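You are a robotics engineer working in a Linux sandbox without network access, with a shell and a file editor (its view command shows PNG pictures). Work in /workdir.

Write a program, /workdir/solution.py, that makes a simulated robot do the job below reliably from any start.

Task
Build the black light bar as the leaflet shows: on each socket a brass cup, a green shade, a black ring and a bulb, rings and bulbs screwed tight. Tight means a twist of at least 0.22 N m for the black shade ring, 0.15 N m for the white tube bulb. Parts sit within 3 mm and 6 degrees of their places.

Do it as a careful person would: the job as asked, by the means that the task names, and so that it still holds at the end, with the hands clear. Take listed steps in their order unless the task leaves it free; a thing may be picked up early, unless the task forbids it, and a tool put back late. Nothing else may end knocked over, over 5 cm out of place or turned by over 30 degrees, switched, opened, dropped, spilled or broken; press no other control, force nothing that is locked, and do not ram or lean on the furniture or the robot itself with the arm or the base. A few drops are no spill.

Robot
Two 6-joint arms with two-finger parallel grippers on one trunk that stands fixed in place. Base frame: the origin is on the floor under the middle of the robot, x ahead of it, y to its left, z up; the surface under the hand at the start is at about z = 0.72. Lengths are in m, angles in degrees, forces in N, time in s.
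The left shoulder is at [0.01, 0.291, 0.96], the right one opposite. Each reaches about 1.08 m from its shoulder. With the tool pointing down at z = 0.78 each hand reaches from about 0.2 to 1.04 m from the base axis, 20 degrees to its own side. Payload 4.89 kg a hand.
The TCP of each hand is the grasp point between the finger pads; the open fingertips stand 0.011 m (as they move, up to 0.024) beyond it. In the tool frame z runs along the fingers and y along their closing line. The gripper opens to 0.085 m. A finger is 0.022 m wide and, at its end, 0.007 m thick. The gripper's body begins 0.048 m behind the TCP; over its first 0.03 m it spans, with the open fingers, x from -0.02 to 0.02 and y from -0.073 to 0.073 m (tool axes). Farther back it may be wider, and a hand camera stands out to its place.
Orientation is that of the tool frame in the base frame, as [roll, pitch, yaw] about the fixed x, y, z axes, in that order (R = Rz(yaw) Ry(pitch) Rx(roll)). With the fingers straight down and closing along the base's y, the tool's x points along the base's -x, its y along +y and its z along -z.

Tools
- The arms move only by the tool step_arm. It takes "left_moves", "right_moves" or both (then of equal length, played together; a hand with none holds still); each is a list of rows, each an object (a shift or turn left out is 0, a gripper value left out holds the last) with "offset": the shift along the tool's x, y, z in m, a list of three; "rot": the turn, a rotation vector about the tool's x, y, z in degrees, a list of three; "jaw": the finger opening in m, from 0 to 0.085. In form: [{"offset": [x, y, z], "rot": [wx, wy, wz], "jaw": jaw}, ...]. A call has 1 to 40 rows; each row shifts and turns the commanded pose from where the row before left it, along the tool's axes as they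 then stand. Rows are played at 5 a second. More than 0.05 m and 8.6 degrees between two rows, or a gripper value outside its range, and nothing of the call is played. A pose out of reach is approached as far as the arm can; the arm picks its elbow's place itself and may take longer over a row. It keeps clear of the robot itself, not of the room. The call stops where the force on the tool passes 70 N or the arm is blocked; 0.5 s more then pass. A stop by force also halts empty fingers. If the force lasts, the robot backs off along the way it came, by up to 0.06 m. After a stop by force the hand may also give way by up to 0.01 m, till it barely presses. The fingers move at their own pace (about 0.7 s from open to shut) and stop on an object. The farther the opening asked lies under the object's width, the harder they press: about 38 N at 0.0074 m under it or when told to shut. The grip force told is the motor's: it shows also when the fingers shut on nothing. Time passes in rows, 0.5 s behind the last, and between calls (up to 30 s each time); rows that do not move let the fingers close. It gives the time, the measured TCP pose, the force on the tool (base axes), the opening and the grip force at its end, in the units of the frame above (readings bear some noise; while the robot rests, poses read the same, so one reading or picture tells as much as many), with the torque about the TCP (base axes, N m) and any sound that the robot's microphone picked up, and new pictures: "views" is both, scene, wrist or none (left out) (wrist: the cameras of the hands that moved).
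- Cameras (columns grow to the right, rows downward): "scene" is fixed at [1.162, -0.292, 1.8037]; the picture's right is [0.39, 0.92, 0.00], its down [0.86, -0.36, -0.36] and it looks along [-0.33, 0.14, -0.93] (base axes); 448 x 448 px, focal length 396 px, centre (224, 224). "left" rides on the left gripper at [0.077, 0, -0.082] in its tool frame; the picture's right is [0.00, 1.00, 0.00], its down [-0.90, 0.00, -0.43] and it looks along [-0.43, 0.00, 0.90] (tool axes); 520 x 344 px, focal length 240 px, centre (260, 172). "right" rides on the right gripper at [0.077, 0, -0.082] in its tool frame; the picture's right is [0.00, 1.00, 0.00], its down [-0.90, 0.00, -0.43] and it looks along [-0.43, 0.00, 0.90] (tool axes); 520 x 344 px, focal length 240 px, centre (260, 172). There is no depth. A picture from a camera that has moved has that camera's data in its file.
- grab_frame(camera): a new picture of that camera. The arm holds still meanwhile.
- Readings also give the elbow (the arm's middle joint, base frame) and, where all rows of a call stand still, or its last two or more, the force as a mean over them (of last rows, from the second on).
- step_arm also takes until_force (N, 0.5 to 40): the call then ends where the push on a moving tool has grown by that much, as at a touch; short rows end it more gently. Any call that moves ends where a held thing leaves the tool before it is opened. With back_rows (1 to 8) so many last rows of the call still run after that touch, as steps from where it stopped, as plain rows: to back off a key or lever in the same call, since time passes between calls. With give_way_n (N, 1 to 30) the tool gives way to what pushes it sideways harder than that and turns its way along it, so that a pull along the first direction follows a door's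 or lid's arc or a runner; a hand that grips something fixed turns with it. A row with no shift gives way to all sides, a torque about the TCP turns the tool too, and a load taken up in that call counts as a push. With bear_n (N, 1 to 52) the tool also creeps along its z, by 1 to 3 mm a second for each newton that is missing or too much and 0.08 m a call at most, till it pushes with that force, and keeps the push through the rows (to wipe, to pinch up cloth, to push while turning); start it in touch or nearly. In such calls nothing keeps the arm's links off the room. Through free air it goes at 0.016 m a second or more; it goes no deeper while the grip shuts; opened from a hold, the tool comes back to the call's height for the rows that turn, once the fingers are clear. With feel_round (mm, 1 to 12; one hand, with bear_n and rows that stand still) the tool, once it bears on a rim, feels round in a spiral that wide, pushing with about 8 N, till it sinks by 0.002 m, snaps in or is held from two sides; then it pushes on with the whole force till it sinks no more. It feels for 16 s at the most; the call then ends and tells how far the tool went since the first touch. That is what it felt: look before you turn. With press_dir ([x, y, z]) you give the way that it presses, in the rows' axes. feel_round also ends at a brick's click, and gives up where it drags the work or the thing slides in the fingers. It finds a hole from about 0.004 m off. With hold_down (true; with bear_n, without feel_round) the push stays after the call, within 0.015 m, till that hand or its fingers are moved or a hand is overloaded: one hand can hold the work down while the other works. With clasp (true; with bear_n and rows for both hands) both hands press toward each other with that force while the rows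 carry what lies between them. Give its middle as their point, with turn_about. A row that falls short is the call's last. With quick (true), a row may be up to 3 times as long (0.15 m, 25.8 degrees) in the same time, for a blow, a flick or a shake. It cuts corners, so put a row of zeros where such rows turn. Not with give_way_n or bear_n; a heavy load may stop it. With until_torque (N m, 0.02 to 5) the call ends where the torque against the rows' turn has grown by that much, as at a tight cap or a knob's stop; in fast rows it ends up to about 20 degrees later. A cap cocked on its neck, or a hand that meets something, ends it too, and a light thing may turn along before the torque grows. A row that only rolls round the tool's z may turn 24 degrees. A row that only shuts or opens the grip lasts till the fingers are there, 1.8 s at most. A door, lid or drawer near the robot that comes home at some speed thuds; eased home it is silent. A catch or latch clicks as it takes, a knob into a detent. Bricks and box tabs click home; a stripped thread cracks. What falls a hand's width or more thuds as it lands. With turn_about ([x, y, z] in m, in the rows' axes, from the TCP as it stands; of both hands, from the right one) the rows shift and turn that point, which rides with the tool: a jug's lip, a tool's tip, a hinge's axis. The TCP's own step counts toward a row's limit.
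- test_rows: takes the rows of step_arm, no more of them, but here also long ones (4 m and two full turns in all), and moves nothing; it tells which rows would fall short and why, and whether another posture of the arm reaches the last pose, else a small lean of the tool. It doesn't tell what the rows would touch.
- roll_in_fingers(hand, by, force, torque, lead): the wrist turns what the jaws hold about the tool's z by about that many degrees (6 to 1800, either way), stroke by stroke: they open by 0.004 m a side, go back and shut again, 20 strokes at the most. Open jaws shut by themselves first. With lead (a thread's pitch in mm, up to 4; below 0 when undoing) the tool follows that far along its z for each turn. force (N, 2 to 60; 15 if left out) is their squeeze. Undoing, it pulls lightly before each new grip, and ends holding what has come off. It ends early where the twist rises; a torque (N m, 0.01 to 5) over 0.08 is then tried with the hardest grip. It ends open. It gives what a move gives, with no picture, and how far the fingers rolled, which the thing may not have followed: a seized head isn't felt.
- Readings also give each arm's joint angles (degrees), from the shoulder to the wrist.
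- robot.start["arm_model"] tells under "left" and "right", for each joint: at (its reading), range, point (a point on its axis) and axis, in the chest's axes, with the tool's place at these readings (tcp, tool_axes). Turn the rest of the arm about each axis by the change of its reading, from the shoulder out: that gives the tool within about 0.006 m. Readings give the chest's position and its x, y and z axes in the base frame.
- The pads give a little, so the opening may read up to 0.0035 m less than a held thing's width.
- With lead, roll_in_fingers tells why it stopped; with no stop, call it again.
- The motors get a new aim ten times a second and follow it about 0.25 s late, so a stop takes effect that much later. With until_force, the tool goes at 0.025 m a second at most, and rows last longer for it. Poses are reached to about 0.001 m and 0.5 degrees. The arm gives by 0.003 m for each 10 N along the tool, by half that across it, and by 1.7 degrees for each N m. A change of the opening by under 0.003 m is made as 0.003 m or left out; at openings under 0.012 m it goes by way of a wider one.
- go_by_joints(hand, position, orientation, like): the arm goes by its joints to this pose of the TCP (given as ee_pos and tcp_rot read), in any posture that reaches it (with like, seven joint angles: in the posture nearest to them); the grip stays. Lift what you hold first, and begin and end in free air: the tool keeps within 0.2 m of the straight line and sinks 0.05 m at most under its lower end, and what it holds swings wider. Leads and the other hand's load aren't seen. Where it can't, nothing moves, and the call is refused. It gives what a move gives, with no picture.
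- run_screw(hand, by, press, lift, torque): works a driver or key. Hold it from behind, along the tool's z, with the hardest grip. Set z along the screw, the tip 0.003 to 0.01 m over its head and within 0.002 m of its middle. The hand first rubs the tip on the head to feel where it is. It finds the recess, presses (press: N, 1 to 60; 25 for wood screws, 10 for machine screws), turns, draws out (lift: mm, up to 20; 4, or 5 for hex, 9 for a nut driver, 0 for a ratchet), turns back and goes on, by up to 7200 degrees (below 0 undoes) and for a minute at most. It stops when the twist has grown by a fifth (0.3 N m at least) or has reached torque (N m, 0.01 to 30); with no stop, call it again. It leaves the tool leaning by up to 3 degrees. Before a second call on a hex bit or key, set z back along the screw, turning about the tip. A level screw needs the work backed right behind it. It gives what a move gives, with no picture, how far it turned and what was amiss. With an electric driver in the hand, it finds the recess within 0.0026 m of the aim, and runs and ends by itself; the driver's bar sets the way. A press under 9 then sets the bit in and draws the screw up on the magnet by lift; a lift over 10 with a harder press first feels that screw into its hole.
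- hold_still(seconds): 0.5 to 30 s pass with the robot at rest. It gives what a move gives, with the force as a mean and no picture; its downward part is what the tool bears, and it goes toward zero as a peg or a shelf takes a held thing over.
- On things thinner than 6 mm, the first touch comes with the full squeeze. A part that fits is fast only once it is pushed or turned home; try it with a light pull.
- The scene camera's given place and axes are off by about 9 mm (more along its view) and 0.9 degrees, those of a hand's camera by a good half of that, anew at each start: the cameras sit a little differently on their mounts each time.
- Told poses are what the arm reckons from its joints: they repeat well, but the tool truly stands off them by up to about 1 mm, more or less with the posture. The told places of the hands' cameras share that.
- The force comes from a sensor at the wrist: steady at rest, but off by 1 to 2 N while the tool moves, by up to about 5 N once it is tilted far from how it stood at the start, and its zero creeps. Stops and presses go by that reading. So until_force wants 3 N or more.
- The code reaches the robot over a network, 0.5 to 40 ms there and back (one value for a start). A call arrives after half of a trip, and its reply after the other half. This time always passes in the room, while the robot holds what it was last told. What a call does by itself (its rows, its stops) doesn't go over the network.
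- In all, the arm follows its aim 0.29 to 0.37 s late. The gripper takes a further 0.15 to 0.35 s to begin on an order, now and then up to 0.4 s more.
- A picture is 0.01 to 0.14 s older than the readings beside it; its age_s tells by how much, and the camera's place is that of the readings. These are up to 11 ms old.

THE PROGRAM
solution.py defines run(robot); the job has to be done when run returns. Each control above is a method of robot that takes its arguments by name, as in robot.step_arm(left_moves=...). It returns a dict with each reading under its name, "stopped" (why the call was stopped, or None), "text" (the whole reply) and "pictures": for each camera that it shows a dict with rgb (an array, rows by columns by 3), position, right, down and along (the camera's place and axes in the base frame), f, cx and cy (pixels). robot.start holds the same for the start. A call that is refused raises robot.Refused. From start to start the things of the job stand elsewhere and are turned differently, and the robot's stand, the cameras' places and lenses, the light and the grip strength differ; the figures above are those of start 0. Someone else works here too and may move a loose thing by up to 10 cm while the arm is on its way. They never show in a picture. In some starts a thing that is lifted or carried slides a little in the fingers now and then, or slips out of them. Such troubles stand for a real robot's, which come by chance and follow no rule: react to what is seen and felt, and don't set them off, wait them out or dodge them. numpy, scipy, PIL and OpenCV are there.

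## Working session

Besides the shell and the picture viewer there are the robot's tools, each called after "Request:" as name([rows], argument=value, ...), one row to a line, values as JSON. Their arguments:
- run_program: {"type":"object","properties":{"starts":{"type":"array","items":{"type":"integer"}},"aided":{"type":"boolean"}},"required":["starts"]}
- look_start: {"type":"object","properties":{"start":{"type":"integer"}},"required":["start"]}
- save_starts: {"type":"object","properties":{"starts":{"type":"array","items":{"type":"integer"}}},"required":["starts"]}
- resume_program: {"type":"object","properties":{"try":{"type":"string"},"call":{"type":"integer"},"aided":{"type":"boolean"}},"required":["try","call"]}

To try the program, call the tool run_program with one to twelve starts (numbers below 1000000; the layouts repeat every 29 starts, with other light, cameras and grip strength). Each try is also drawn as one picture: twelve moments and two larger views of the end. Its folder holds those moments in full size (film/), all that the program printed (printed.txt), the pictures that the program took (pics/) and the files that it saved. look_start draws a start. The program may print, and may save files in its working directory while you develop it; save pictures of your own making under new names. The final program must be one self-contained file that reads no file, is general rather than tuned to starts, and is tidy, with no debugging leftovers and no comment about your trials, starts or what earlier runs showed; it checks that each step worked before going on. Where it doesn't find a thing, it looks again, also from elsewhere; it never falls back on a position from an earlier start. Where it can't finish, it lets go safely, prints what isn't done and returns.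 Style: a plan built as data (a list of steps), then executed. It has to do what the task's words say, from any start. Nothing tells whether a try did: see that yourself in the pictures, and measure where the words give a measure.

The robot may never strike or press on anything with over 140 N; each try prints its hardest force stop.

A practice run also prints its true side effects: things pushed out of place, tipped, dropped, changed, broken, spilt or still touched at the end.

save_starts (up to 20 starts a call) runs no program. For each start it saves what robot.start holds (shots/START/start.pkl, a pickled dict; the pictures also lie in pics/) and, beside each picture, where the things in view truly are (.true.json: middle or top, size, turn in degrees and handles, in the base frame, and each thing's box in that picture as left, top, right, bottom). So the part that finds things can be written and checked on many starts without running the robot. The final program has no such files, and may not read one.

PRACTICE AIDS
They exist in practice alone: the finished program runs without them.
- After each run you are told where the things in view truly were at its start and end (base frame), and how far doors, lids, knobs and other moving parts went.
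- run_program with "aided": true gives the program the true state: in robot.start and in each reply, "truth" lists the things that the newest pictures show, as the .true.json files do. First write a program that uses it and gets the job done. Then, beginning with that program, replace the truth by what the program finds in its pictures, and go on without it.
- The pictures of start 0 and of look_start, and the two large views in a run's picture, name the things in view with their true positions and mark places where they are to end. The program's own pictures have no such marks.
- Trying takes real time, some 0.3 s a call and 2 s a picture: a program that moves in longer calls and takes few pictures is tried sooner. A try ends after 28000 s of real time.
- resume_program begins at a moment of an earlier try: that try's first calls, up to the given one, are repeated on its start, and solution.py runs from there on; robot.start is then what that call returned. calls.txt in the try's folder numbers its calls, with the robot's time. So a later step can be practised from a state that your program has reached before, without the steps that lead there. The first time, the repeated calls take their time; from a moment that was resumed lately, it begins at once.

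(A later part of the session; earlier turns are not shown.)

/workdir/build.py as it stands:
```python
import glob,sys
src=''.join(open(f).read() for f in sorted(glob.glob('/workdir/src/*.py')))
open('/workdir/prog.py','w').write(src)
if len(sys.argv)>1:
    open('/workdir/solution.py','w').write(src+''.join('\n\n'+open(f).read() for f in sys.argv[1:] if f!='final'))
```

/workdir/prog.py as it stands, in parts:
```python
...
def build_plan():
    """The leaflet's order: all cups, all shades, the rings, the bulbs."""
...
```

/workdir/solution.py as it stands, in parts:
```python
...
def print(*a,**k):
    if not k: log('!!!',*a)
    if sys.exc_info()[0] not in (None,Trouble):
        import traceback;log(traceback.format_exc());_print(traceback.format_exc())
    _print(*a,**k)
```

```bash
cd /workdir; ls runs | grep 1047; for s in 1046 1050; do echo == $s; grep -n -B3 -A6 '!!! Trouble' runs/045_start$s/log.txt | cut -c1-200 | grep -v table | head -45; done; cat mc3?.txt | wc -l; grep -h '!!!' mc3?.txt
```

```text
== 1046
26-[71 267s/467]     refit 1 cup True 0.82 [ 0.4748 -0.407   0.733 ] -
27-[74 276s/469]     grip 0.054
28-[76 282s/473]     step_arm {} stopped in row 10 (right hand): the held thing left the tool [0.5977, -0.3943, 0.8519] [-179.9, -14.2, 164.5] F [-1.2, -1.1, -0.7] jaw 0.0396 {}
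29:[76 282s/473] !!! Trouble with 'put on the second cup': the cup slipped out of the right hand.
30-[97 338s/492]     bar 0.84 [ 0.7993 -0.11    0.7566] -90.09
31-[97 338s/522]    stock bar(0.799,-0.110)0.84 leaflet(0.426,-0.111)0.82 block(0.730,0.190)0.94 shade(0.641,-0.118)0.77 shade(0.657,0.067)0.77 shade(0.668,-0.260)0.75 bulb(0.819,0.298)0.80 bulb(0.915
33-[97 338s/526]   move cup [ 0.549  -0.4189  0.733 ] right cost 0.2 pitch 0 open 0.070 socket 2
34-[100 353s/532]     refit 1 ring True 0.86 [ 0.6217 -0.4127  0.728 ] -
35-[100 353s/532]     refit 1 cup True 0.86 [ 0.5492 -0.4183  0.733 ] -
--
55-[131 443s/585]     refit 1 shade True 0.73 [ 0.6682 -0.2611  0.742 ] -
56-[134 451s/588]     grip 0.0052
57-[135 454s/590]     step_arm {} stopped in row 9 (right hand): the held thing left the tool [0.6194, -0.0608, 0.82] [-179.9, -0.1, -159.5] F [-1.4, 0.0, -0.7] jaw 0.0 {}
58:[135 454s/590] !!! Trouble with 'put on the first shade': the shade slipped out of the right hand.
59-[156 513s/617]     bar 0.80 [ 0.799  -0.1102  0.7565] -90.08
60-[156 513s/634]    stock bar(0.799,-0.110)0.81 leaflet(0.426,-0.113)0.88 block(0.730,0.190)0.93 shade(0.657,0.067)0.78 shade(0.668,-0.260)0.76 bulb(0.819,0.299)0.86 bulb(0.915,0.198)0.81 bulb(0.662,
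62-[156 513s/639]   move shade [ 0.6392 -0.1163  0.742 ] right cost 0.0 pitch 0 open 0.021 socket 2
63-[159 530s/648]     refit 1 shade True 0.74 [ 0.6679 -0.2609  0.7419] -
64-[159 530s/648]     refit 1 shade True 0.80 [ 0.639  -0.1159  0.742 ] -
== 1050
18-[57 216s/447]     refit 1 cup True 0.90 [0.4149 0.5289 0.733 ] -
19-[60 224s/450]     grip 0.0532
20-[61 226s/451]     step_arm {} stopped in row 9 (left hand): the held thing left the tool [0.4509, 0.4076, 0.7908] [179.6, 0.2, -162.6] F [0.2, -1.2, 0.1] jaw 0.0405 {}
21:[61 226s/451] !!! Trouble with 'put on the first cup': the cup slipped out of the left hand.
22-[82 282s/470]     bar 0.84 [0.5    0.1099 0.7568] -90.08
23-[82 282s/502]    stock bar(0.500,0.110)0.84 leaflet(0.871,0.043)0.87 block(0.569,-0.190)0.85 shade(0.660,0.271)0.71 shade(0.692,0.127)0.67 shade(0.657,-0.031)0.69 bulb(0.506,-0.300)0.84 bulb(0.399,
25-[82 282s/511]   move cup [0.4514 0.4086 0.733 ] left cost 0.3 pitch 0 open 0.070 socket 0
26-[85 297s/517]     refit 1 cup True 0.90 [0.415  0.5289 0.733 ] -
27-[85 297s/517]     refit 1 cup True 0.86 [0.4523 0.4086 0.733 ] -
28-[88 305s/520]     grip 0.0532
29-[89 307s/521]     step_arm {} stopped in row 8 (left hand): the held thing left the tool [0.4521, 0.4083, 0.7826] [-179.9, 0.3, -157.5] F [-0.8, -1.1, 0.6] jaw 0.0405 {}
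30:[89 307s/521] !!! Trouble with 'put on the first cup': the cup slipped out of the left hand.
31-[110 363s/539]     bar 0.83 [0.5004 0.1098 0.7568] -90.04
32-[110 363s/565]    stock bar(0.500,0.110)0.83 leaflet(0.872,0.043)0.91 block(0.569,-0.190)0.83 shade(0.660,0.271)0.73 shade(0.692,0.127)0.64 shade(0.657,-0.031)0.69 bulb(0.506,-0.300)0.84 bulb(0.399
34-[110 363s/574]   move cup [0.4522 0.4078 0.733 ] left cost 0.3 pitch 0 open 0.070 socket 0
35-[113 380s/580]     refit 1 cup True 0.88 [0.415  0.5288 0.733 ] -
36-[113 380s/580]     refit 1 cup True 0.85 [0.4532 0.4074 0.733 ] -
595
```

```bash
cd /workdir && pkill -f mc3.py; for d in 044_start1035 045_start1045 045_start1044; do echo == $d; grep -E "     bar |roll_in|insert" runs/$d/log.txt | sed -E "s/\{'hand': '(.)[a-z]*', 'by': ([0-9]+)[^}]*\}/\1 \2/; s/the twist at the wrist rose to the torque asked for/T/; s/jaw.*\{/{/" | cut -c1-150 | tail -32; done
```

```text
== 044_start1035
[107 352s/508]     bar 0.81 [ 0.8997 -0.1088  0.7573] 90.05
[110 360s/513]     insert True [ 0.1146 -0.0268 -0.8137] [ 0.2 -0.3 -0.1]
[123 391s/533]     bar 0.83 [ 0.8997 -0.1089  0.7573] 90.00
[126 399s/538]     insert True [ 0.6219  0.1998 -0.9192] [0.5 0.1 0.7]
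[140 442s/559]     bar 0.86 [ 0.8991 -0.1101  0.7573] 90.01
[143 450s/565]     insert True [-0.0986  0.6302 -1.8695] [0.5 0.5 0.4]
[158 495s/589]     bar 0.79 [ 0.8997 -0.1093  0.7573] 89.97
[161 501s/593]     insert True [-0.1482  0.0205  0.3778] [ 0.7 -0.9  1.5]
[168 589s/646]     roll_in_fingers r 1188 T [0.8986, -0.2596, 0.8044] [179.9, -0.2, 102.2] F [0.4, -0.5, 0.1] {'fingers rolled': 1057.0, 'strokes': 8}
[169 602s/655]     roll_in_fingers r 300 T [0.8984, -0.2594, 0.8051] [180.0, -0.2, 97.3] F [0.5, 0.0, 0.3] {'fingers rolled': 0.0, 'strokes': 2}
[181 636s/675]     bar 0.81 [ 0.8988 -0.1095  0.7573] 89.84
[184 643s/680]     insert True [ 0.2753 -0.2165 -0.2742] [ 0.3 -1.1  0.3]
[192 731s/745]     roll_in_fingers r 1188 T [0.8981, -0.1101, 0.8016] [-179.9, 0.2, 119.7] F [-0.2, -0.6, 0.1] {'fingers rolled': 1056.0, 'strokes': 8
[193 744s/756]     roll_in_fingers r 300 T [0.8972, -0.11, 0.8015] [-179.6, 0.0, 117.2] F [0.8, -0.8, 0.0] {'fingers rolled': 0.0, 'strokes': 2}
[204 775s/770]     bar 0.93 [ 0.8972 -0.1103  0.7573] 89.99
[207 781s/774]     insert True [-0.2033 -0.1322  0.1305] [-0.1 -0.6  1. ]
[216 875s/832]     roll_in_fingers l 1188  [0.9034, 0.0392, 0.8047] [179.6, -0.6, 24.7] F [0.0, 0.5, 0.0] {'fingers rolled': 990.0, 'strokes': 7}
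[217 899s/853]     roll_in_fingers l 300 T [0.8979, 0.0393, 0.8046] [-179.7, 0.3, 139.6] F [0.4, 0.5, -0.2] {'fingers rolled': 110.0, 'strokes': 3}
[218 912s/864]     roll_in_fingers l 300 T [0.8979, 0.0392, 0.8045] [180.0, 0.2, 137.6] F [0.8, 0.6, -0.2] {'fingers rolled': 0.0, 'strokes': 2}
[231 952s/889]     bar 0.87 [ 0.8966 -0.1093  0.7573] 89.82
[234 958s/893]     insert True [ 0.2501 -0.4689 -0.3822] [ 3.7  2.4 -4.1]
[244 1074s/968]     roll_in_fingers r 1100 T [0.8971, -0.1096, 0.8501] [179.5, 0.0, -172.9] F [0.3, -0.4, 0.1] {'fingers rolled': 1050.0, 'strokes': 9
[245 1087s/981]     roll_in_fingers r 300 T [0.8973, -0.1097, 0.8506] [179.6, 0.1, -177.3] F [0.5, -0.6, -0.3] {'fingers rolled': 0.0, 'strokes': 2}
[258 1134s/1006]     bar 0.89 [ 0.8937 -0.1088  0.7573] 89.87
[261 1140s/1010]     insert True [ 1.53   -1.2996 -0.7884] [  2.2  -0.1 -13.5]
[271 1232s/1074]     roll_in_fingers l 1100  [0.899, 0.0407, 0.8533] [178.3, -2.7, 11.2] F [0.1, 0.7, -0.5] {'fingers rolled': 990.0, 'strokes': 7}
[272 1259s/1095]     roll_in_fingers l 300 T [0.8964, 0.0408, 0.852] [177.4, 1.6, 84.9] F [0.5, 0.2, -0.8] {'fingers rolled': 88.0, 'strokes': 3}
[273 1272s/1103]     roll_in_fingers l 300 T [0.8964, 0.0409, 0.8525] [178.3, 1.7, 81.4] F [0.2, 0.5, -0.4] {'fingers rolled': 0.0, 'strokes': 2}
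[288 1321s/1128]     bar 0.93 [ 0.8924 -0.108   0.7572] 89.85
[291 1328s/1132]     insert True [ 1.4043 -1.3396 -0.5988] [ 7.3  0.1 -6. ]
[303 1438s/1197]     roll_in_fingers r 1100 T [0.8926, -0.2591, 0.8507] [-179.8, -0.2, 104.6] F [0.8, -0.4, 0.3] {'fingers rolled': 1054.0, 'strokes':
[304 1452s/1205]     roll_in_fingers r 300 T [0.8924, -0.2586, 0.8511] [-179.9, -0.3, 101.3] F [0.5, -0.5, -0.1] {'fingers rolled': 0.0, 'strokes': 2}
== 045_start1045
[148 505s/750]     bar 0.86 [ 0.8499 -0.2099  0.7568] 89.93
[151 513s/755]     insert True [-0.4646  0.1994 -1.5075] [0.3 0.5 1.4]
[163 544s/770]     bar 0.85 [ 0.8495 -0.2097  0.7568] 89.96
[166 552s/775]     insert True [ 0.3291 -0.346  -0.9952] [-0.2  1.   1.7]
[179 584s/793]     bar 0.81 [ 0.8495 -0.2099  0.7567] 89.91
[183 594s/799]     insert True [ 0.4553  0.7538 -1.3   ] [-0.1 -0.1  2.3]
[196 631s/824]     bar 0.80 [ 0.8496 -0.21    0.7567] 89.96
[199 637s/828]     insert True [-0.1473  0.0046  0.0574] [-0.1  0.4  2.6]
[207 730s/885]     roll_in_fingers r 1188 T [0.8487, -0.3607, 0.8044] [-179.6, -0.3, 100.3] F [0.4, 0.9, 1.7] {'fingers rolled': 1053.0, 'strokes': 8}
[208 742s/896]     roll_in_fingers r 300 T [0.8469, -0.361, 0.8041] [-179.3, -0.3, 98.0] F [0.1, 0.9, 0.9] {'fingers rolled': 0.0, 'strokes': 2}
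[220 776s/915]     bar 0.83 [ 0.8474 -0.2106  0.7567] 89.47
[224 784s/921]     insert True [ 0.7376  0.4439 -0.7999] [1.4 1.2 1.6]
[232 875s/984]     roll_in_fingers r 1188 T [0.8474, -0.2108, 0.8034] [179.7, 0.1, 112.4] F [0.8, 0.6, 0.9] {'fingers rolled': 1053.0, 'strokes': 8}
[233 888s/996]     roll_in_fingers r 300 T [0.8475, -0.2108, 0.8033] [-180.0, 0.1, 110.1] F [0.8, 0.8, 0.9] {'fingers rolled': 0.0, 'strokes': 2}
[246 931s/1020]     bar 0.89 [ 0.8468 -0.21    0.7566] 89.56
[249 938s/1024]     insert True [-0.1698  0.0806 -0.7865] [0.8 0.7 1.9]
[256 1027s/1087]     roll_in_fingers r 1188 T [0.8468, -0.0612, 0.8022] [-179.4, 0.6, 122.6] F [0.5, 0.7, 0.4] {'fingers rolled': 1053.0, 'strokes': 8
[257 1040s/1096]     roll_in_fingers r 300 T [0.8453, -0.0608, 0.8017] [-179.2, 0.6, 120.6] F [0.5, 1.4, 0.8] {'fingers rolled': 0.0, 'strokes': 2}
[269 1075s/1116]     bar 0.89 [ 0.8449 -0.2102  0.7567] 90.13
[272 1082s/1120]     insert True [-0.004  -0.1039  0.4577] [2.1 0.8 2.4]
[281 1180s/1189]     roll_in_fingers r 1100 T [0.8446, -0.2107, 0.85] [179.8, -0.8, 111.9] F [0.6, 0.8, 1.2] {'fingers rolled': 1051.0, 'strokes': 8}
[282 1194s/1199]     roll_in_fingers r 300 T [0.8448, -0.2109, 0.8504] [179.7, -1.0, 106.3] F [0.6, 0.5, 1.0] {'fingers rolled': 0.0, 'strokes': 2}
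[293 1230s/1219]     bar 0.91 [ 0.845  -0.2111  0.7567] 90.13
[296 1236s/1223]     insert True [-0.4326 -0.3817 -8.4236] [3.  0.1 3.2]
[301 1250s/1232]     bar 0.92 [ 0.8433 -0.2105  0.7567] 90.11
[304 1257s/1236]     insert True [-0.3562  0.1885  0.7583] [ 3.  -1.1  2.7]
[315 1363s/1306]     roll_in_fingers r 1100 T [0.8439, -0.3599, 0.8498] [-180.0, -0.8, 100.3] F [0.1, 0.6, 0.9] {'fingers rolled': 1051.0, 'strokes': 
[316 1377s/1317]     roll_in_fingers r 300 T [0.8438, -0.3592, 0.8502] [180.0, -0.9, 98.6] F [0.0, 0.9, 0.9] {'fingers rolled': 0.0, 'strokes': 2}
[329 1421s/1339]     bar 0.91 [ 0.8448 -0.2099  0.7568] 90.09
[332 1427s/1343]     insert True [ 0.2277 -0.0968  0.6504] [-0.4 -1.1  0.6]
[342 1535s/1415]     roll_in_fingers r 1100 T [0.8452, -0.0604, 0.8509] [180.0, -0.3, 123.1] F [0.3, 1.6, 1.2] {'fingers rolled': 1051.0, 'strokes': 8
[343 1548s/1427]     roll_in_fingers r 300 T [0.845, -0.06, 0.8512] [-179.9, -0.4, 117.8] F [0.4, 1.5, 1.5] {'fingers rolled': 0.0, 'strokes': 2}
== 045_start1044
[121 422s/590]     bar 0.86 [ 0.9009 -0.111   0.7568] -89.92
[124 430s/595]     insert True [-0.3409  0.3425 -1.1966] [ 0.2 -0.5  0.4]
[137 461s/621]     bar 0.86 [ 0.9009 -0.1113  0.7568] -89.93
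[140 470s/625]     insert True [ 0.7462  0.1209 -1.1316] [ 0.8 -0.1  0.4]
[153 511s/650]     bar 0.86 [ 0.8998 -0.1103  0.7568] -89.85
[156 520s/655]     insert True [ 0.0219 -0.5824 -1.5605] [0.3 0.2 0.4]
[170 565s/689]     bar 0.66 [ 0.9006 -0.1113  0.7568] -89.82
[176 577s/699]     insert True [-0.0315  1.4796  1.8037] [ 0.7 -0.3  0.8]
[184 667s/748]     roll_in_fingers r 1188 T [0.9001, -0.2604, 0.8038] [-179.9, 0.0, 93.6] F [0.6, -0.2, 0.4] {'fingers rolled': 1055.0, 'strokes': 8}
[185 680s/758]     roll_in_fingers r 300 T [0.9001, -0.2601, 0.8046] [-179.9, 0.0, 86.9] F [0.5, -0.4, 0.4] {'fingers rolled': 0.0, 'strokes': 2}
[197 713s/776]     bar 0.81 [ 0.9009 -0.1112  0.7567] -89.93
[200 719s/780]     insert True [ 0.1757  0.2442 -0.3245] [ 0.6 -0.9  0.8]
[207 808s/840]     roll_in_fingers r 1188 T [0.9, -0.1106, 0.8021] [-179.8, -0.8, 115.7] F [0.1, -0.7, 0.3] {'fingers rolled': 1055.0, 'strokes': 8}
[208 821s/850]     roll_in_fingers r 300 T [0.8992, -0.1103, 0.8017] [-179.6, -1.0, 114.2] F [0.6, -0.3, 0.4] {'fingers rolled': 0.0, 'strokes': 2}
[220 855s/868]     bar 0.90 [ 0.9002 -0.1116  0.7568] -89.91
[223 861s/872]     insert True [-0.1334  0.4306 -0.5355] [1.  2.  0.7]
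[232 957s/929]     roll_in_fingers l 1188  [0.9035, 0.0389, 0.8027] [178.5, -2.7, 11.6] F [-0.3, 0.0, -0.3] {'fingers rolled': 990.0, 'strokes': 7}
[233 983s/949]     roll_in_fingers l 300 T [0.9008, 0.0404, 0.8028] [179.1, 2.6, 136.7] F [-0.1, -0.1, -0.7] {'fingers rolled': 105.0, 'strokes': 3}
[234 995s/959]     roll_in_fingers l 300 T [0.9006, 0.0406, 0.8028] [179.3, 2.5, 134.8] F [0.2, -0.3, 0.2] {'fingers rolled': 0.0, 'strokes': 2}
[248 1043s/988]     bar 0.84 [ 0.9024 -0.1118  0.7568] -90.27
[251 1050s/992]     insert True [ 1.4615  0.5105 -1.344 ] [ 3.8 -0.3  1.5]
[261 1157s/1062]     roll_in_fingers r 1100 T [0.9001, -0.1111, 0.8505] [179.8, 1.1, -174.7] F [0.7, -0.7, 0.4] {'fingers rolled': 1049.0, 'strokes': 
[262 1170s/1072]     roll_in_fingers r 300 T [0.901, -0.111, 0.8509] [-179.9, 1.3, 179.3] F [0.7, -0.4, 0.8] {'fingers rolled': 0.0, 'strokes': 2}
[275 1217s/1096]     bar 0.81 [ 0.9001 -0.1111  0.7568] -90.38
[278 1223s/1100]     insert True [ 0.0524  0.1041 -0.2396] [-1.1 -0.3  1. ]
[288 1320s/1151]     roll_in_fingers l 1100  [0.9029, 0.0388, 0.8517] [177.3, -3.8, 11.1] F [0.3, -0.1, 0.0] {'fingers rolled': 990.0, 'strokes': 7}
[289 1347s/1172]     roll_in_fingers l 300 T [0.9005, 0.0393, 0.8514] [177.4, 3.4, 108.2] F [-0.2, -0.2, -0.3] {'fingers rolled': 62.0, 'strokes': 3}
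[290 1362s/1183]     roll_in_fingers l 300 T [0.9004, 0.0398, 0.8527] [177.4, 3.5, 99.7] F [0.0, -0.2, 0.0] {'fingers rolled': 0.0, 'strokes': 2}
[315 1452s/1239]     bar 0.82 [ 0.9016 -0.1123  0.7568] -90.23
[319 1460s/1244]     insert True [0.6287 0.6472 1.7511] [3.1 0.1 2.1]
[331 1575s/1316]     roll_in_fingers r 1100 T [0.8988, -0.2609, 0.8496] [180.0, 0.4, 173.4] F [0.9, -0.5, 1.0] {'fingers rolled': 1048.0, 'strokes': 9
[332 1588s/1325]     roll_in_fingers r 300 T [0.8989, -0.2609, 0.8501] [-180.0, 0.4, 168.4] F [1.0, -0.2, 0.5] {'fingers rolled': 0.0, 'strokes': 2}
```

```bash
cd /workdir && sed -i 's/\btrial\b/guess/g' src/*.py && python3 build.py final && cp -r src src_v7 && cmp solution.py prog.py && OMP_NUM_THREADS=1 python3 -c "import solution; print([s.title for s in solution.build_plan()])" && grep -n -i -E "trial|debug|todo|open\(|pickle|truth|earlier run|start [0-9]" solution.py; grep -n "#" solution.py | grep -v -- "-----" | cut -c1-160; wc -l solution.py; md5sum solution.py
```

```text
['raise the arms', 'look the table over', 'find the bar and the parts', 'calibrate the cameras', 'make sure of every part', 'put on the first cup', 'put on the second cup', 'put on the third cup', 'move the parts that the shades would shut in', 'put on the first shade', 'put on the second shade', 'put on the third shade', 'put on the first ring', 'screw the first ring tight', 'put on the second ring', 'screw the second ring tight', 'put on the third ring', 'screw the third ring tight', 'put on the first bulb', 'screw the first bulb tight', 'put on the second bulb', 'screw the second bulb tight', 'put on the third bulb', 'screw the third bulb tight', 'move the hands clear']
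81:# How the inner side of an edge differs from its outer side, as weights on log(r, g, b).
236:    proven: bool = False                        # whether a hand's camera has shown it well
237:    socket: int = None                          # the socket that it is on
238:    seated: bool = False                        # whether it sits there as it should
239:    refused: set = field(default_factory=set)   # the sockets whose thread doesn't take it
240:    rolled: float = 0.0                         # how far it has been screwed
265:        if self.kind == "bulb" and self.pose[2, 3] > TABLE + 0.035:     # it may stand before a shade that is whiter
338:    LONG_LINKS = 15     # so many of its balls cover the upper arm and the forearm
399:        radii, bulges = np.array([ball[1:] for ball in arm]).T      # the housings touch farther out than the tubes
409:    SQUEEZE = 0.003     # so much of the room that a ball needs may be given up, at a cost
414:        self.doubt = 0.02       # how far off their places may be, as long as the cameras aren't calibrated
415:        self.hitches = []       # tool poses on the way to which a hand met something unforeseen
506:        hemmed_in = np.maximum(1 - room[able, -1] / 0.014, 0)       # at the last pose, from which the arm travels on
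570:    width: float        # across the grip
571:    set_down: float     # where it comes to rest when put on its socket
572:    home: float         # where it is when the job is done
573:    pitch: float = 0.0  # of its thread, in mm
574:    twist: float = 0.0  # that it is tightened with, in N m
588:SLEEVES = ("cup", "ring")                    # plain tubes, which may fall over and roll
589:SCREWING = {"ring": 0.0075, "bulb": 0.054}   # the fingertips' height over the part's foot
590:BULB_BASE = 0.026                            # the width of a bulb's screw base
591:WALL_GRIP = 0.0435                           # how much narrower a cup or a ring is when held by its wall
592:GRIP_SLACK = 0.0038                          # how far the opening may differ from the width of what it holds
593:SEAT_SLACK = 0.005                           # how far a height that is seen or felt may be off
594:STROKE_START = -60                           # the wrist's roll where screwing begins
595:STAGING = 2.5                                # what a stop on the table is reckoned to cost
601:    pose: np.ndarray    # of the tool, in the part's frame
602:    width: float        # of what is between the fingers
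603:    opening: float      # on the way there
605:    sets: bool          # whether a part that is held so can be set on a socket
626:        for pitch in (36, -36, 43, -43, 50, -50, 57):       # steep enough to lay it down with
633:        for pitch, sign in product((9, 18, *range(27, 46, 3)), (1, -1)):    # by the rim or the wall, for reach or room
649:                add(cost + 0.3, sign * pitch, KINDS[kind].middle + 0.008, depth)    # this leaves room to stand it up
802:        if kind == "bulb":      # which socket's thread takes a bulb shows only when it is set in
932:# Agreements between a thing and a picture: worth a closer look, there, well fitted, and beyond doubt.
934:SIGHT = 0.95    # the depth up to which things are sought in a picture
1341:    TURN_AS_LENGTH = 0.0055   # a degree of turn counts as this much way when rows are spaced
1346:        self.view = self.camera = None                  # the last view, and the camera's pose in the tool frame
1347:        self.held = self.hold = self.grasp = None       # a part, the tool's pose in its frame, and the grasp
1498:WORK_AREA = (0.7, 0.0), (0.45, 0.8)         # middle and half size of the floor plan that the arms can reach
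1499:# Where the right hand looks from, higher than anything on the table: its place, yaw and pitch. The left one mirrors it.
1983:        for miss in (0, 0.004, -0.004):     # a part may slide unseen along the camera's line of sight
2008:        hand.line(shift(0.003 * Z) @ hand.pose)     # this takes the push off
2136:        except Exception as trouble:     # whatever it is, the hands must not be left as they are
2152 solution.py
9a9552f800830011d67e749f25d02228  solution.py
```

Request:
run_program(starts=[1051,1052,1053,1054,1055,1056,1057,1058,1059,1060,1061,1062])

```text
start 1051: the program ran to its end; ended at 1649 s after 348 calls; force stops 0; side effects: none; picture: runs/046_start1051/film.png
truly, at the start (base frame, m): brass socket cup middle [0.566, -0.514, 0.733], turned -9.0 degrees; green enamel shade middle [0.698, -0.387, 0.742], turned 90.0 degrees; brass socket cup middle [0.839, -0.377, 0.733], turned -82.0 degrees; green enamel shade middle [0.751, -0.165, 0.742], turned 79.0 degrees; brass socket cup middle [1.025, -0.54, 0.733], turned -156.0 degrees; green enamel shade middle [0.73, 0.03, 0.742], turned -9.0 degrees; black shade ring middle [0.929, -0.519, 0.728], turned 76.0 degrees; white tube bulb middle [1.003, -0.029, 0.742], turned 150.0 degrees; black shade ring middle [0.68, -0.533, 0.728], turned 67.0 degrees; white tube bulb middle [0.83, 0.19, 0.775], turned 90.0 degrees; black shade ring middle [0.926, -0.42, 0.728], turned 13.0 degrees; white tube bulb middle [0.902, 0.318, 0.742], turned 177.0 degrees; leaflet middle [0.518, -0.094, 0.853], turned 91.0 degrees; bulb block middle [0.83, 0.19, 0.732], turned 90.0 degrees
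truly, at the end (base frame, m): green enamel shade middle [0.89, -0.26, 0.793], turned 97.0 degrees; brass socket cup middle [0.89, -0.261, 0.758], turned -82.0 degrees; green enamel shade middle [0.889, -0.111, 0.793], turned 56.0 degrees; green enamel shade middle [0.889, 0.041, 0.793], turned 39.0 degrees; black shade ring middle [0.89, -0.11, 0.782], turned 160.0 degrees; white tube bulb middle [0.89, -0.26, 0.824], turned 111.0 degrees; black shade ring middle [0.889, 0.04, 0.782], turned 137.0 degrees; white tube bulb middle [0.89, -0.11, 0.824], turned 73.0 degrees; black shade ring middle [0.89, -0.26, 0.782], turned 80.0 degrees; white tube bulb middle [0.889, 0.04, 0.823], turned 139.0 degrees
The light bar is built.

start 1052: the program ran to its end; ended at 1597 s after 346 calls; force stops 0; side effects: none; picture: runs/046_start1052/film.png
truly, at the start (base frame, m): brass socket cup middle [0.764, -0.414, 0.733], turned 25.0 degrees; green enamel shade middle [0.766, -0.269, 0.742], turned 88.0 degrees; brass socket cup middle [0.969, -0.416, 0.733], turned 172.0 degrees; green enamel shade middle [0.764, -0.114, 0.742], turned 89.0 degrees; brass socket cup middle [1.007, -0.171, 0.733], turned 69.0 degrees; green enamel shade middle [0.77, 0.03, 0.742], turned 89.0 degrees; black shade ring middle [0.857, -0.508, 0.728], turned 16.0 degrees; white tube bulb middle [0.612, 0.215, 0.742], turned -161.0 degrees; black shade ring middle [0.599, -0.379, 0.728], turned -84.0 degrees; white tube bulb middle [0.933, 0.295, 0.742], turned 51.0 degrees; black shade ring middle [1.003, -0.289, 0.728], turned 19.0 degrees; white tube bulb middle [0.783, 0.285, 0.742], turned -95.0 degrees; leaflet middle [0.557, -0.094, 0.853], turned 95.0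 degrees
truly, at the end (base frame, m): brass socket cup middle [0.895, -0.26, 0.758], turned 41.0 degrees; green enamel shade middle [0.897, -0.111, 0.793], turned 97.0 degrees; green enamel shade middle [0.895, -0.261, 0.793], turned 81.0 degrees; green enamel shade middle [0.9, 0.039, 0.793], turned 103.0 degrees; black shade ring middle [0.9, 0.04, 0.782], turned 109.0 degrees; white tube bulb middle [0.895, -0.26, 0.824], turned 103.0 degrees; black shade ring middle [0.895, -0.26, 0.782], turned -157.0 degrees; white tube bulb middle [0.898, -0.11, 0.823], turned 133.0 degrees; black shade ring middle [0.898, -0.11, 0.782], turned -25.0 degrees; white tube bulb middle [0.9, 0.04, 0.824], turned 116.0 degrees
The light bar is built.

start 1053: the program ran to its end; ended at 1627 s after 366 calls; force stops 0; side effects: none; picture: runs/046_start1053/film.png
truly, at the start (base frame, m): brass socket cup middle [0.593, -0.383, 0.733], turned 169.0 degrees; green enamel shade middle [0.7, -0.263, 0.742], turned 98.0 degrees; brass socket cup middle [0.958, -0.216, 0.733], turned -137.0 degrees; green enamel shade middle [0.674, -0.108, 0.742], turned -95.0 degrees; brass socket cup middle [0.746, -0.435, 0.733], turned 160.0 degrees; green enamel shade middle [0.698, 0.046, 0.742], turned 89.0 degrees; black shade ring middle [0.828, -0.543, 0.728], turned 91.0 degrees; white tube bulb middle [0.607, 0.197, 0.742], turned -15.0 degrees; black shade ring middle [0.567, -0.475, 0.728], turned 109.0 degrees; white tube bulb middle [0.796, 0.259, 0.742], turned -86.0 degrees; black shade ring middle [0.897, -0.408, 0.728], turned 141.0 degrees; white tube bulb middle [0.948, 0.264, 0.742], turned -2.0 degrees; leaflet middle [0.472, -0.123, 0.853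], turned 89.0 degrees; bulb block middle [0.78, 0.19, 0.732], turned 90.0 degrees
truly, at the end (base frame, m): brass socket cup middle [0.841, -0.259, 0.758], turned 164.0 degrees; green enamel shade middle [0.844, -0.111, 0.793], turned 97.0 degrees; brass socket cup middle [0.845, 0.04, 0.758], turned -89.0 degrees; green enamel shade middle [0.841, -0.259, 0.793], turned -110.0 degrees; green enamel shade middle [0.845, 0.041, 0.793], turned 106.0 degrees; black shade ring middle [0.846, 0.04, 0.782], turned -173.0 degrees; white tube bulb middle [0.841, -0.26, 0.824], turned 130.0 degrees; black shade ring middle [0.841, -0.26, 0.782], turned 35.0 degrees; white tube bulb middle [0.844, -0.11, 0.824], turned 103.0 degrees; black shade ring middle [0.844, -0.11, 0.782], turned 150.0 degrees; white tube bulb middle [0.846, 0.04, 0.824], turned 122.0 degrees; leaflet middle [0.472, -0.123, 0.853], turned 89.0 degrees
Trouble with 'put on the second bulb': the bulb holds fast on its socket.
The light bar is built.

start 1054: the program ran to its end; ended at 1749 s after 390 calls; force stops 0; side effects: none; picture: runs/046_start1054/film.png
truly, at the start (base frame, m): brass socket cup middle [0.727, -0.386, 0.733], turned 133.0 degrees; green enamel shade middle [0.739, -0.268, 0.742], turned 90.0 degrees; brass socket cup middle [0.972, -0.542, 0.733], turned 87.0 degrees; green enamel shade middle [0.713, -0.122, 0.742], turned 88.0 degrees; brass socket cup middle [0.815, -0.526, 0.733], turned -26.0 degrees; green enamel shade middle [0.76, 0.049, 0.742], turned 103.0 degrees; black shade ring middle [0.562, -0.49, 0.728], turned 23.0 degrees; white tube bulb middle [0.932, 0.274, 0.742], turned 98.0 degrees; black shade ring middle [0.951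, -0.394, 0.728], turned 101.0 degrees; white tube bulb middle [1.007, 0.033, 0.742], turned -171.0 degrees; black shade ring middle [1.005, -0.11, 0.728], turned -62.0 degrees; white tube bulb middle [0.704, 0.245, 0.742], turned -103.0 degrees; leaflet middle [0.519, -0.107, 0.853], turned 90.0 degrees; bulb block middle [0.83, 0.19, 0.732], turned 90.0 degrees
truly, at the end (base frame, m): brass socket cup middle [0.895, -0.26, 0.758], turned 178.0 degrees; green enamel shade middle [0.897, -0.11, 0.793], turned 73.0 degrees; green enamel shade middle [0.894, -0.259, 0.793], turned 85.0 degrees; green enamel shade middle [0.897, 0.04, 0.793], turned 150.0 degrees; black shade ring middle [0.898, 0.04, 0.782], turned 113.0 degrees; white tube bulb middle [0.895, -0.26, 0.824], turned -179.0 degrees; black shade ring middle [0.896, -0.11, 0.782], turned 60.0 degrees; white tube bulb middle [0.896, -0.11, 0.824], turned 146.0 degrees; black shade ring middle [0.895, -0.26, 0.782], turned -72.0 degrees; white tube bulb middle [0.898, 0.04, 0.824], turned 123.0 degrees
Trouble with 'put on the second cup': the fingers found 40 mm where the cup should be.
The light bar is built.

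start 1055: the program ran to its end; ended at 1554 s after 326 calls; force stops 0; side effects: none; picture: runs/046_start1055/film.png
truly, at the start (base frame, m): brass socket cup middle [0.504, 0.551, 0.733], turned 90.0 degrees; green enamel shade middle [0.674, 0.265, 0.742], turned -84.0 degrees; brass socket cup middle [0.538, 0.419, 0.733], turned 53.0 degrees; green enamel shade middle [0.643, 0.109, 0.742], turned -86.0 degrees; brass socket cup middle [0.642, 0.451, 0.733], turned -122.0 degrees; green enamel shade middle [0.645, -0.054, 0.742], turned -88.0 degrees; black shade ring middle [0.743, 0.436, 0.728], turned -169.0 degrees; white tube bulb middle [0.414, -0.227, 0.742], turned -23.0 degrees; black shade ring middle [0.383, 0.273, 0.728], turned 122.0 degrees; white tube bulb middle [0.709, -0.256, 0.742], turned 126.0 degrees; black shade ring middle [0.424, 0.381, 0.728], turned -102.0 degrees; white tube bulb middle [0.667, -0.177, 0.775], turned -83.0 degrees; bulb block middle [0.582, -0.188, 0.732], turned -83.0 degrees; black light bar middle [0.5, 0.11, 0.757], turned -90.0 degrees; leaflet middle [0.868, 0.131, 0.853], turned -92.0 degrees; walnut cup peg middle [0.684, -0.46, 0.759], turned -90.0 degrees
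truly, at the end (base frame, m): brass socket cup middle [0.497, -0.039, 0.758], turned -16.0 degrees; green enamel shade middle [0.497, -0.039, 0.793], turned -121.0 degrees; green enamel shade middle [0.5, 0.26, 0.793], turned -76.0 degrees; green enamel shade middle [0.499, 0.111, 0.793], turned -80.0 degrees; black shade ring middle [0.5, 0.26, 0.782], turned 132.0 degrees; white tube bulb middle [0.5, 0.26, 0.824], turned -44.0 degrees; black shade ring middle [0.498, -0.04, 0.782], turned 55.0 degrees; white tube bulb middle [0.499, 0.11, 0.824], turned -46.0 degrees; black shade ring middle [0.499, 0.11, 0.782], turned -89.0 degrees; white tube bulb middle [0.498, -0.04, 0.824], turned -68.0 degrees; short notched divider middle [0.485, -0.435, 0.748], turned -90.0 degrees; short notched divider middle [0.485, -0.475, 0.748], turned -90.0 degrees; long plain divider middle [0.485, -0.515, 0.748], turned -90.0 degrees; long notched divider middle [0.485, -0.555, 0.748], turned -90.0 degrees; divider rack middle [0.485, -0.515, 0.73], turned -90.0 degrees; long plain divider middle [0.485, -0.595, 0.748], turned -90.0 degrees
Trouble with 'put on the second ring': the fingers found 40 mm where the ring should be.
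The light bar is built.

start 1056: the program ran to its end; ended at 1552 s after 313 calls; force stops 0; side effects: none; picture: runs/046_start1056/film.png
truly, at the start (base frame, m): brass socket cup middle [0.617, 0.534, 0.733], turned -30.0 degrees; green enamel shade middle [0.676, 0.253, 0.742], turned 176.0 degrees; brass socket cup middle [0.427, 0.419, 0.733], turned -97.0 degrees; green enamel shade middle [0.674, 0.097, 0.742], turned -89.0 degrees; brass socket cup middle [0.387, 0.282, 0.733], turned -36.0 degrees; green enamel shade middle [0.643, -0.045, 0.742], turned -90.0 degrees; black shade ring middle [0.721, 0.407, 0.728], turned -113.0 degrees; white tube bulb middle [0.38, 0.029, 0.742], turned 163.0 degrees; black shade ring middle [0.434, 0.503, 0.728], turned 170.0 degrees; white tube bulb middle [0.454, -0.297, 0.742], turned -164.0 degrees; black shade ring middle [0.623, 0.383, 0.728], turned 68.0 degrees; white tube bulb middle [0.793, -0.149, 0.742], turned 128.0 degrees; bulb block middle [0.57, -0.19, 0.732], turned -90.0 degrees; black light bar middle [0.5, 0.11, 0.757], turned -90.0 degrees
truly, at the end (base frame, m): green enamel shade middle [0.498, -0.039, 0.793], turned 146.0 degrees; brass socket cup middle [0.498, -0.04, 0.758], turned -141.0 degrees; green enamel shade middle [0.499, 0.111, 0.793], turned -81.0 degrees; green enamel shade middle [0.499, 0.261, 0.793], turned -67.0 degrees; black shade ring middle [0.5, 0.261, 0.782], turned -165.0 degrees; white tube bulb middle [0.5, 0.261, 0.823], turned -17.0 degrees; black shade ring middle [0.498, -0.039, 0.782], turned -163.0 degrees; white tube bulb middle [0.499, 0.111, 0.824], turned -45.0 degrees; black shade ring middle [0.499, 0.111, 0.782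], turned 28.0 degrees; white tube bulb middle [0.498, -0.039, 0.824], turned 9.0 degrees; short notched divider middle [0.485, -0.435, 0.748], turned -90.0 degrees; short notched divider middle [0.485, -0.475, 0.748], turned -90.0 degrees; long plain divider middle [0.485, -0.515, 0.748], turned -90.0 degrees; long notched divider middle [0.485, -0.555, 0.748], turned -90.0 degrees; divider rack middle [0.485, -0.515, 0.73], turned -90.0 degrees; long plain divider middle [0.485, -0.595, 0.748], turned -90.0 degrees
The light bar is built.

start 1057: the program ran to its end; ended at 1504 s after 322 calls; force stops 0; side effects: none; picture: runs/046_start1057/film.png
truly, at the start (base frame, m): brass socket cup middle [0.749, -0.609, 0.733], turned 81.0 degrees; green enamel shade middle [0.681, -0.377, 0.742], turned 16.0 degrees; brass socket cup middle [0.956, -0.601, 0.733], turned 172.0 degrees; green enamel shade middle [0.696, -0.206, 0.742], turned -10.0 degrees; brass socket cup middle [0.961, -0.503, 0.733], turned -115.0 degrees; green enamel shade middle [0.703, -0.049, 0.742], turned 87.0 degrees; black shade ring middle [0.664, -0.573, 0.728], turned 99.0 degrees; white tube bulb middle [0.924, 0.194, 0.742], turned 170.0 degrees; black shade ring middle [0.844, -0.492, 0.728], turned -21.0 degrees; white tube bulb middle [0.525, 0.104, 0.742], turned -153.0 degrees; black shade ring middle [0.861, -0.581, 0.728], turned 92.0 degrees; white tube bulb middle [0.794, 0.181, 0.742], turned -56.0 degrees; bulb block middle [0.78, 0.09, 0.732], turned 90.0 degrees; leaflet middle [0.479, -0.237, 0.853], turned 90.0 degrees; black light bar middle [0.85, -0.21, 0.757], turned 90.0 degrees; walnut cup peg middle [0.666, 0.36, 0.759], turned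 90.0 degrees
truly, at the end (base frame, m): green enamel shade middle [0.848, -0.211, 0.793], turned 34.0 degrees; brass socket cup middle [0.847, -0.36, 0.758], turned -132.0 degrees; green enamel shade middle [0.85, -0.061, 0.793], turned -5.0 degrees; brass socket cup middle [0.85, -0.061, 0.758], turned -88.0 degrees; green enamel shade middle [0.848, -0.36, 0.793], turned 63.0 degrees; black shade ring middle [0.849, -0.06, 0.782], turned 144.0 degrees; white tube bulb middle [0.848, -0.36, 0.824], turned 164.0 degrees; black shade ring middle [0.848, -0.36, 0.782], turned -90.0 degrees; white tube bulb middle [0.849, -0.21, 0.824], turned -176.0 degrees; black shade ring middle [0.849, -0.21, 0.782], turned 127.0 degrees; white tube bulb middle [0.849, -0.06, 0.824], turned 167.0 degrees; leaflet middle [0.479, -0.237, 0.853], turned 90.0 degrees; leaflet middle [0.491, 0.73, 0.853], turned 90.0 degrees; walnut cup peg middle [0.666, 0.47, 0.759], turned 90.0 degrees; walnut cup peg middle [0.666, 0.415, 0.759], turned 90.0 degrees; walnut cup peg middle [0.666, 0.36, 0.759], turned 90.0 degrees
The light bar is built.

start 1058: the program ran to its end; ended at 1501 s after 304 calls; force stops 0; side effects: none; picture: runs/046_start1058/film.png
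truly, at the start (base frame, m): brass socket cup middle [0.685, -0.433, 0.733], turned 81.0 degrees; green enamel shade middle [0.634, -0.272, 0.742], turned 95.0 degrees; brass socket cup middle [0.844, -0.528, 0.733], turned -136.0 degrees; green enamel shade middle [0.657, -0.114, 0.742], turned 101.0 degrees; brass socket cup middle [0.878, -0.41, 0.733], turned 157.0 degrees; green enamel shade middle [0.649, 0.05, 0.742], turned 92.0 degrees; black shade ring middle [0.548, -0.522, 0.728], turned 114.0 degrees; white tube bulb middle [0.552, 0.253, 0.742], turned 97.0 degrees; black shade ring middle [0.77, -0.432, 0.728], turned -103.0 degrees; white tube bulb middle [0.892, 0.192, 0.742], turned 140.0 degrees; black shade ring middle [0.897, -0.19, 0.728], turned -3.0 degrees; white tube bulb middle [0.705, 0.331, 0.742], turned 77.0 degrees; bulb block middle [0.73, 0.19, 0.732], turned 90.0 degrees; leaflet middle [0.438, -0.092, 0.853], turned 94.0 degrees; black light bar middle [0.8, -0.11, 0.757], turned 90.0 degrees; walnut cup peg middle [0.664, 0.46, 0.759], turned 90.0 degrees
truly, at the end (base frame, m): brass socket cup middle [0.796, 0.041, 0.758], turned 136.0 degrees; green enamel shade middle [0.793, -0.26, 0.793], turned 98.0 degrees; brass socket cup middle [0.796, -0.11, 0.758], turned -39.0 degrees; green enamel shade middle [0.795, -0.111, 0.793], turned 88.0 degrees; brass socket cup middle [0.794, -0.259, 0.758], turned 171.0 degrees; green enamel shade middle [0.796, 0.041, 0.793], turned 93.0 degrees; black shade ring middle [0.794, -0.26, 0.782], turned 177.0 degrees; white tube bulb middle [0.794, -0.26, 0.823], turned 122.0 degrees; black shade ring middle [0.795, -0.11, 0.782], turned -76.0 degrees; white tube bulb middle [0.795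, -0.11, 0.824], turned 141.0 degrees; black shade ring middle [0.796, 0.04, 0.782], turned 163.0 degrees; white tube bulb middle [0.796, 0.04, 0.823], turned 134.0 degrees; walnut cup peg middle [0.616, 0.46, 0.759], turned 90.0 degrees; walnut cup peg middle [0.616, 0.515, 0.759], turned 90.0 degrees; walnut cup peg middle [0.664, 0.46, 0.759], turned 90.0 degrees; walnut cup peg middle [0.664, 0.515, 0.759], turned 90.0 degrees
The light bar is built.

start 1059: the program ran to its end; ended at 1456 s after 304 calls; force stops 0; side effects: none; picture: runs/046_start1059/film.png
truly, at the start (base frame, m): brass socket cup middle [0.712, -0.383, 0.733], turned 21.0 degrees; green enamel shade middle [0.681, -0.26, 0.742], turned 98.0 degrees; brass socket cup middle [0.817, -0.427, 0.733], turned 173.0 degrees; green enamel shade middle [0.713, -0.105, 0.742], turned 86.0 degrees; brass socket cup middle [0.952, -0.295, 0.733], turned 175.0 degrees; green enamel shade middle [0.719, 0.058, 0.742], turned 92.0 degrees; black shade ring middle [0.764, -0.519, 0.728], turned 43.0 degrees; white tube bulb middle [0.972, 0.221, 0.742], turned -6.0 degrees; black shade ring middle [0.952, -0.422, 0.728], turned 47.0 degrees; white tube bulb middle [0.768, 0.31, 0.742], turned 116.0 degrees; black shade ring middle [0.891, -0.539, 0.728], turned 102.0 degrees; white tube bulb middle [0.573, 0.172, 0.742], turned 31.0 degrees; bulb block middle [0.78, 0.19, 0.732], turned 90.0 degrees; leaflet middle [0.493, -0.119, 0.853], turned 91.0 degrees; walnut cup peg middle [0.666, 0.46, 0.759], turned 90.0 degrees; walnut cup peg middle [0.714, 0.46, 0.759], turned 90.0 degrees
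truly, at the end (base frame, m): brass socket cup middle [0.846, -0.259, 0.758], turned 31.0 degrees; green enamel shade middle [0.849, -0.109, 0.793], turned 104.0 degrees; green enamel shade middle [0.847, 0.041, 0.793], turned 101.0 degrees; green enamel shade middle [0.847, -0.259, 0.793], turned 64.0 degrees; black shade ring middle [0.847, -0.109, 0.782], turned 126.0 degrees; white tube bulb middle [0.847, -0.259, 0.824], turned 100.0 degrees; black shade ring middle [0.847, -0.259, 0.782], turned 59.0 degrees; white tube bulb middle [0.847, -0.109, 0.824], turned 111.0 degrees; black shade ring middle [0.848, 0.041, 0.782], turned -160.0 degrees; white tube bulb middle [0.848, 0.041, 0.824], turned 152.0 degrees; walnut cup peg middle [0.666, 0.46, 0.759], turned 90.0 degrees; walnut cup peg middle [0.666, 0.515, 0.759], turned 90.0 degrees; walnut cup peg middle [0.666, 0.57, 0.759], turned 90.0 degrees; leaflet middle [0.493, -0.119, 0.853], turned 91.0 degrees
The light bar is built.

start 1060: the program ran to its end; ended at 1575 s after 332 calls; force stops 0; side effects: none; picture: runs/046_start1060/film.png
truly, at the start (base frame, m): brass socket cup middle [0.772, -0.418, 0.733], turned 93.0 degrees; green enamel shade middle [0.64, -0.263, 0.742], turned 90.0 degrees; brass socket cup middle [0.555, -0.497, 0.733], turned -41.0 degrees; green enamel shade middle [0.661, -0.117, 0.742], turned 93.0 degrees; brass socket cup middle [0.87, -0.544, 0.733], turned -9.0 degrees; green enamel shade middle [0.631, 0.074, 0.742], turned 93.0 degrees; black shade ring middle [0.861, -0.382, 0.728], turned -33.0 degrees; white tube bulb middle [0.544, 0.231, 0.742], turned -57.0 degrees; black shade ring middle [0.763, -0.528, 0.728], turned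 125.0 degrees; white tube bulb middle [0.91, -0.063, 0.742], turned 89.0 degrees; black shade ring middle [0.578, -0.393, 0.728], turned 178.0 degrees; white tube bulb middle [0.716, 0.305, 0.742], turned 95.0 degrees; leaflet middle [0.432, -0.127, 0.853], turned 85.0 degrees; bulb block middle [0.73, 0.19, 0.732], turned 90.0 degrees
truly, at the end (base frame, m): brass socket cup middle [0.794, -0.259, 0.758], turned 104.0 degrees; green enamel shade middle [0.798, 0.04, 0.793], turned 113.0 degrees; brass socket cup middle [0.796, -0.11, 0.758], turned 44.0 degrees; green enamel shade middle [0.795, -0.109, 0.793], turned 98.0 degrees; brass socket cup middle [0.797, 0.04, 0.758], turned 98.0 degrees; green enamel shade middle [0.795, -0.259, 0.793], turned 64.0 degrees; black shade ring middle [0.798, 0.04, 0.782], turned -116.0 degrees; white tube bulb middle [0.795, -0.26, 0.824], turned 111.0 degrees; black shade ring middle [0.795, -0.26, 0.782], turned 177.0 degrees; white tube bulb middle [0.797, -0.11, 0.824], turned 135.0 degrees; black shade ring middle [0.797, -0.11, 0.782], turned -176.0 degrees; white tube bulb middle [0.798, 0.04, 0.824], turned 114.0 degrees; walnut cup peg middle [0.616, 0.46, 0.759], turned 90.0 degrees; walnut cup peg middle [0.616, 0.515, 0.759], turned 90.0 degrees; walnut cup peg middle [0.664, 0.46, 0.759], turned 90.0 degrees; walnut cup peg middle [0.664, 0.515, 0.759], turned 90.0 degrees
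The light bar is built.

start 1061: the program ran to its end; ended at 1569 s after 341 calls; force stops 0; side effects: none; picture: runs/046_start1061/film.png
truly, at the start (base frame, m): brass socket cup middle [0.976, -0.204, 0.733], turned -120.0 degrees; green enamel shade middle [0.696, -0.261, 0.742], turned 88.0 degrees; brass socket cup middle [0.961, -0.359, 0.733], turned 93.0 degrees; green enamel shade middle [0.695, -0.097, 0.742], turned 92.0 degrees; brass socket cup middle [0.868, -0.435, 0.733], turned -159.0 degrees; green enamel shade middle [0.696, 0.059, 0.742], turned 92.0 degrees; black shade ring middle [0.574, -0.323, 0.728], turned 117.0 degrees; white tube bulb middle [0.864, 0.296, 0.742], turned 53.0 degrees; black shade ring middle [0.696, -0.401, 0.728], turned 63.0 degrees; white tube bulb middle [0.814, 0.178, 0.775], turned 94.0 degrees; black shade ring middle [0.7, -0.509, 0.728], turned -110.0 degrees; white tube bulb middle [0.705, 0.314, 0.742], turned 67.0 degrees; leaflet middle [0.492, -0.055, 0.853], turned 86.0 degrees; bulb block middle [0.814, 0.178, 0.732], turned 94.0 degrees; black light bar middle [0.85, -0.11, 0.757], turned 90.0 degrees; walnut cup peg middle [0.666, 0.46, 0.759], turned 90.0 degrees
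truly, at the end (base frame, m): brass socket cup middle [0.848, 0.039, 0.758], turned -95.0 degrees; green enamel shade middle [0.847, -0.111, 0.793], turned 97.0 degrees; green enamel shade middle [0.848, 0.041, 0.793], turned 111.0 degrees; green enamel shade middle [0.845, -0.259, 0.793], turned 65.0 degrees; black shade ring middle [0.845, -0.26, 0.782], turned 109.0 degrees; white tube bulb middle [0.845, -0.26, 0.824], turned 157.0 degrees; black shade ring middle [0.846, -0.11, 0.782], turned 71.0 degrees; white tube bulb middle [0.846, -0.11, 0.824], turned 80.0 degrees; black shade ring middle [0.848, 0.04, 0.782], turned -7.0 degrees; white tube bulb middle [0.848, 0.04, 0.824], turned 140.0 degrees; walnut cup peg middle [0.666, 0.46, 0.759], turned 90.0 degrees; walnut cup peg middle [0.666, 0.515, 0.759], turned 90.0 degrees; walnut cup peg middle [0.666, 0.57, 0.759], turned 90.0 degrees
Trouble with 'put on the first cup': the cup slipped out of the right hand.
The light bar is built.

start 1062: the program ran to its end; ended at 1635 s after 353 calls; force stops 0; side effects: none; picture: runs/046_start1062/film.png
truly, at the start (base frame, m): brass socket cup middle [0.714, -0.428, 0.733], turned 98.0 degrees; green enamel shade middle [0.716, -0.312, 0.742], turned 92.0 degrees; brass socket cup middle [0.911, -0.594, 0.733], turned -157.0 degrees; green enamel shade middle [0.695, -0.165, 0.742], turned 89.0 degrees; brass socket cup middle [0.794, -0.438, 0.733], turned -97.0 degrees; green enamel shade middle [0.706, -0.014, 0.742], turned 176.0 degrees; black shade ring middle [0.538, -0.51, 0.728], turned 7.0 degrees; white tube bulb middle [0.543, 0.132, 0.742], turned -12.0 degrees; black shade ring middle [0.809, -0.537, 0.728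], turned -105.0 degrees; white tube bulb middle [0.596, 0.136, 0.742], turned 175.0 degrees; black shade ring middle [0.971, -0.354, 0.728], turned 60.0 degrees; white tube bulb middle [0.828, 0.289, 0.742], turned 105.0 degrees; leaflet middle [0.488, -0.242, 0.853], turned 97.0 degrees; bulb block middle [0.78, 0.14, 0.732], turned 90.0 degrees; walnut cup peg middle [0.666, 0.41, 0.759], turned 90.0 degrees; walnut cup peg middle [0.714, 0.41, 0.759], turned 90.0 degrees
truly, at the end (base frame, m): brass socket cup middle [0.846, -0.159, 0.758], turned 149.0 degrees; green enamel shade middle [0.845, -0.31, 0.793], turned 91.0 degrees; brass socket cup middle [0.845, -0.31, 0.758], turned -75.0 degrees; green enamel shade middle [0.849, -0.011, 0.793], turned 98.0 degrees; brass socket cup middle [0.848, -0.01, 0.758], turned -20.0 degrees; green enamel shade middle [0.846, -0.16, 0.793], turned 164.0 degrees; black shade ring middle [0.849, -0.01, 0.782], turned -19.0 degrees; white tube bulb middle [0.845, -0.31, 0.824], turned 113.0 degrees; black shade ring middle [0.845, -0.31, 0.782], turned -40.0 degrees; white tube bulb middle [0.847, -0.16, 0.823], turned 127.0 degrees; black shade ring middle [0.847, -0.16, 0.782], turned -145.0 degrees; white tube bulb middle [0.849, -0.01, 0.824], turned 129.0 degrees; leaflet middle [0.488, -0.242, 0.853], turned 97.0 degrees; walnut cup peg middle [0.666, 0.465, 0.759], turned 90.0 degrees; walnut cup peg middle [0.666, 0.41, 0.759], turned 90.0 degrees; walnut cup peg middle [0.666, 0.52, 0.759], turned 90.0 degrees
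Trouble with 'put on the first cup': the fingers found 40 mm where the cup should be.
The light bar is built.
```

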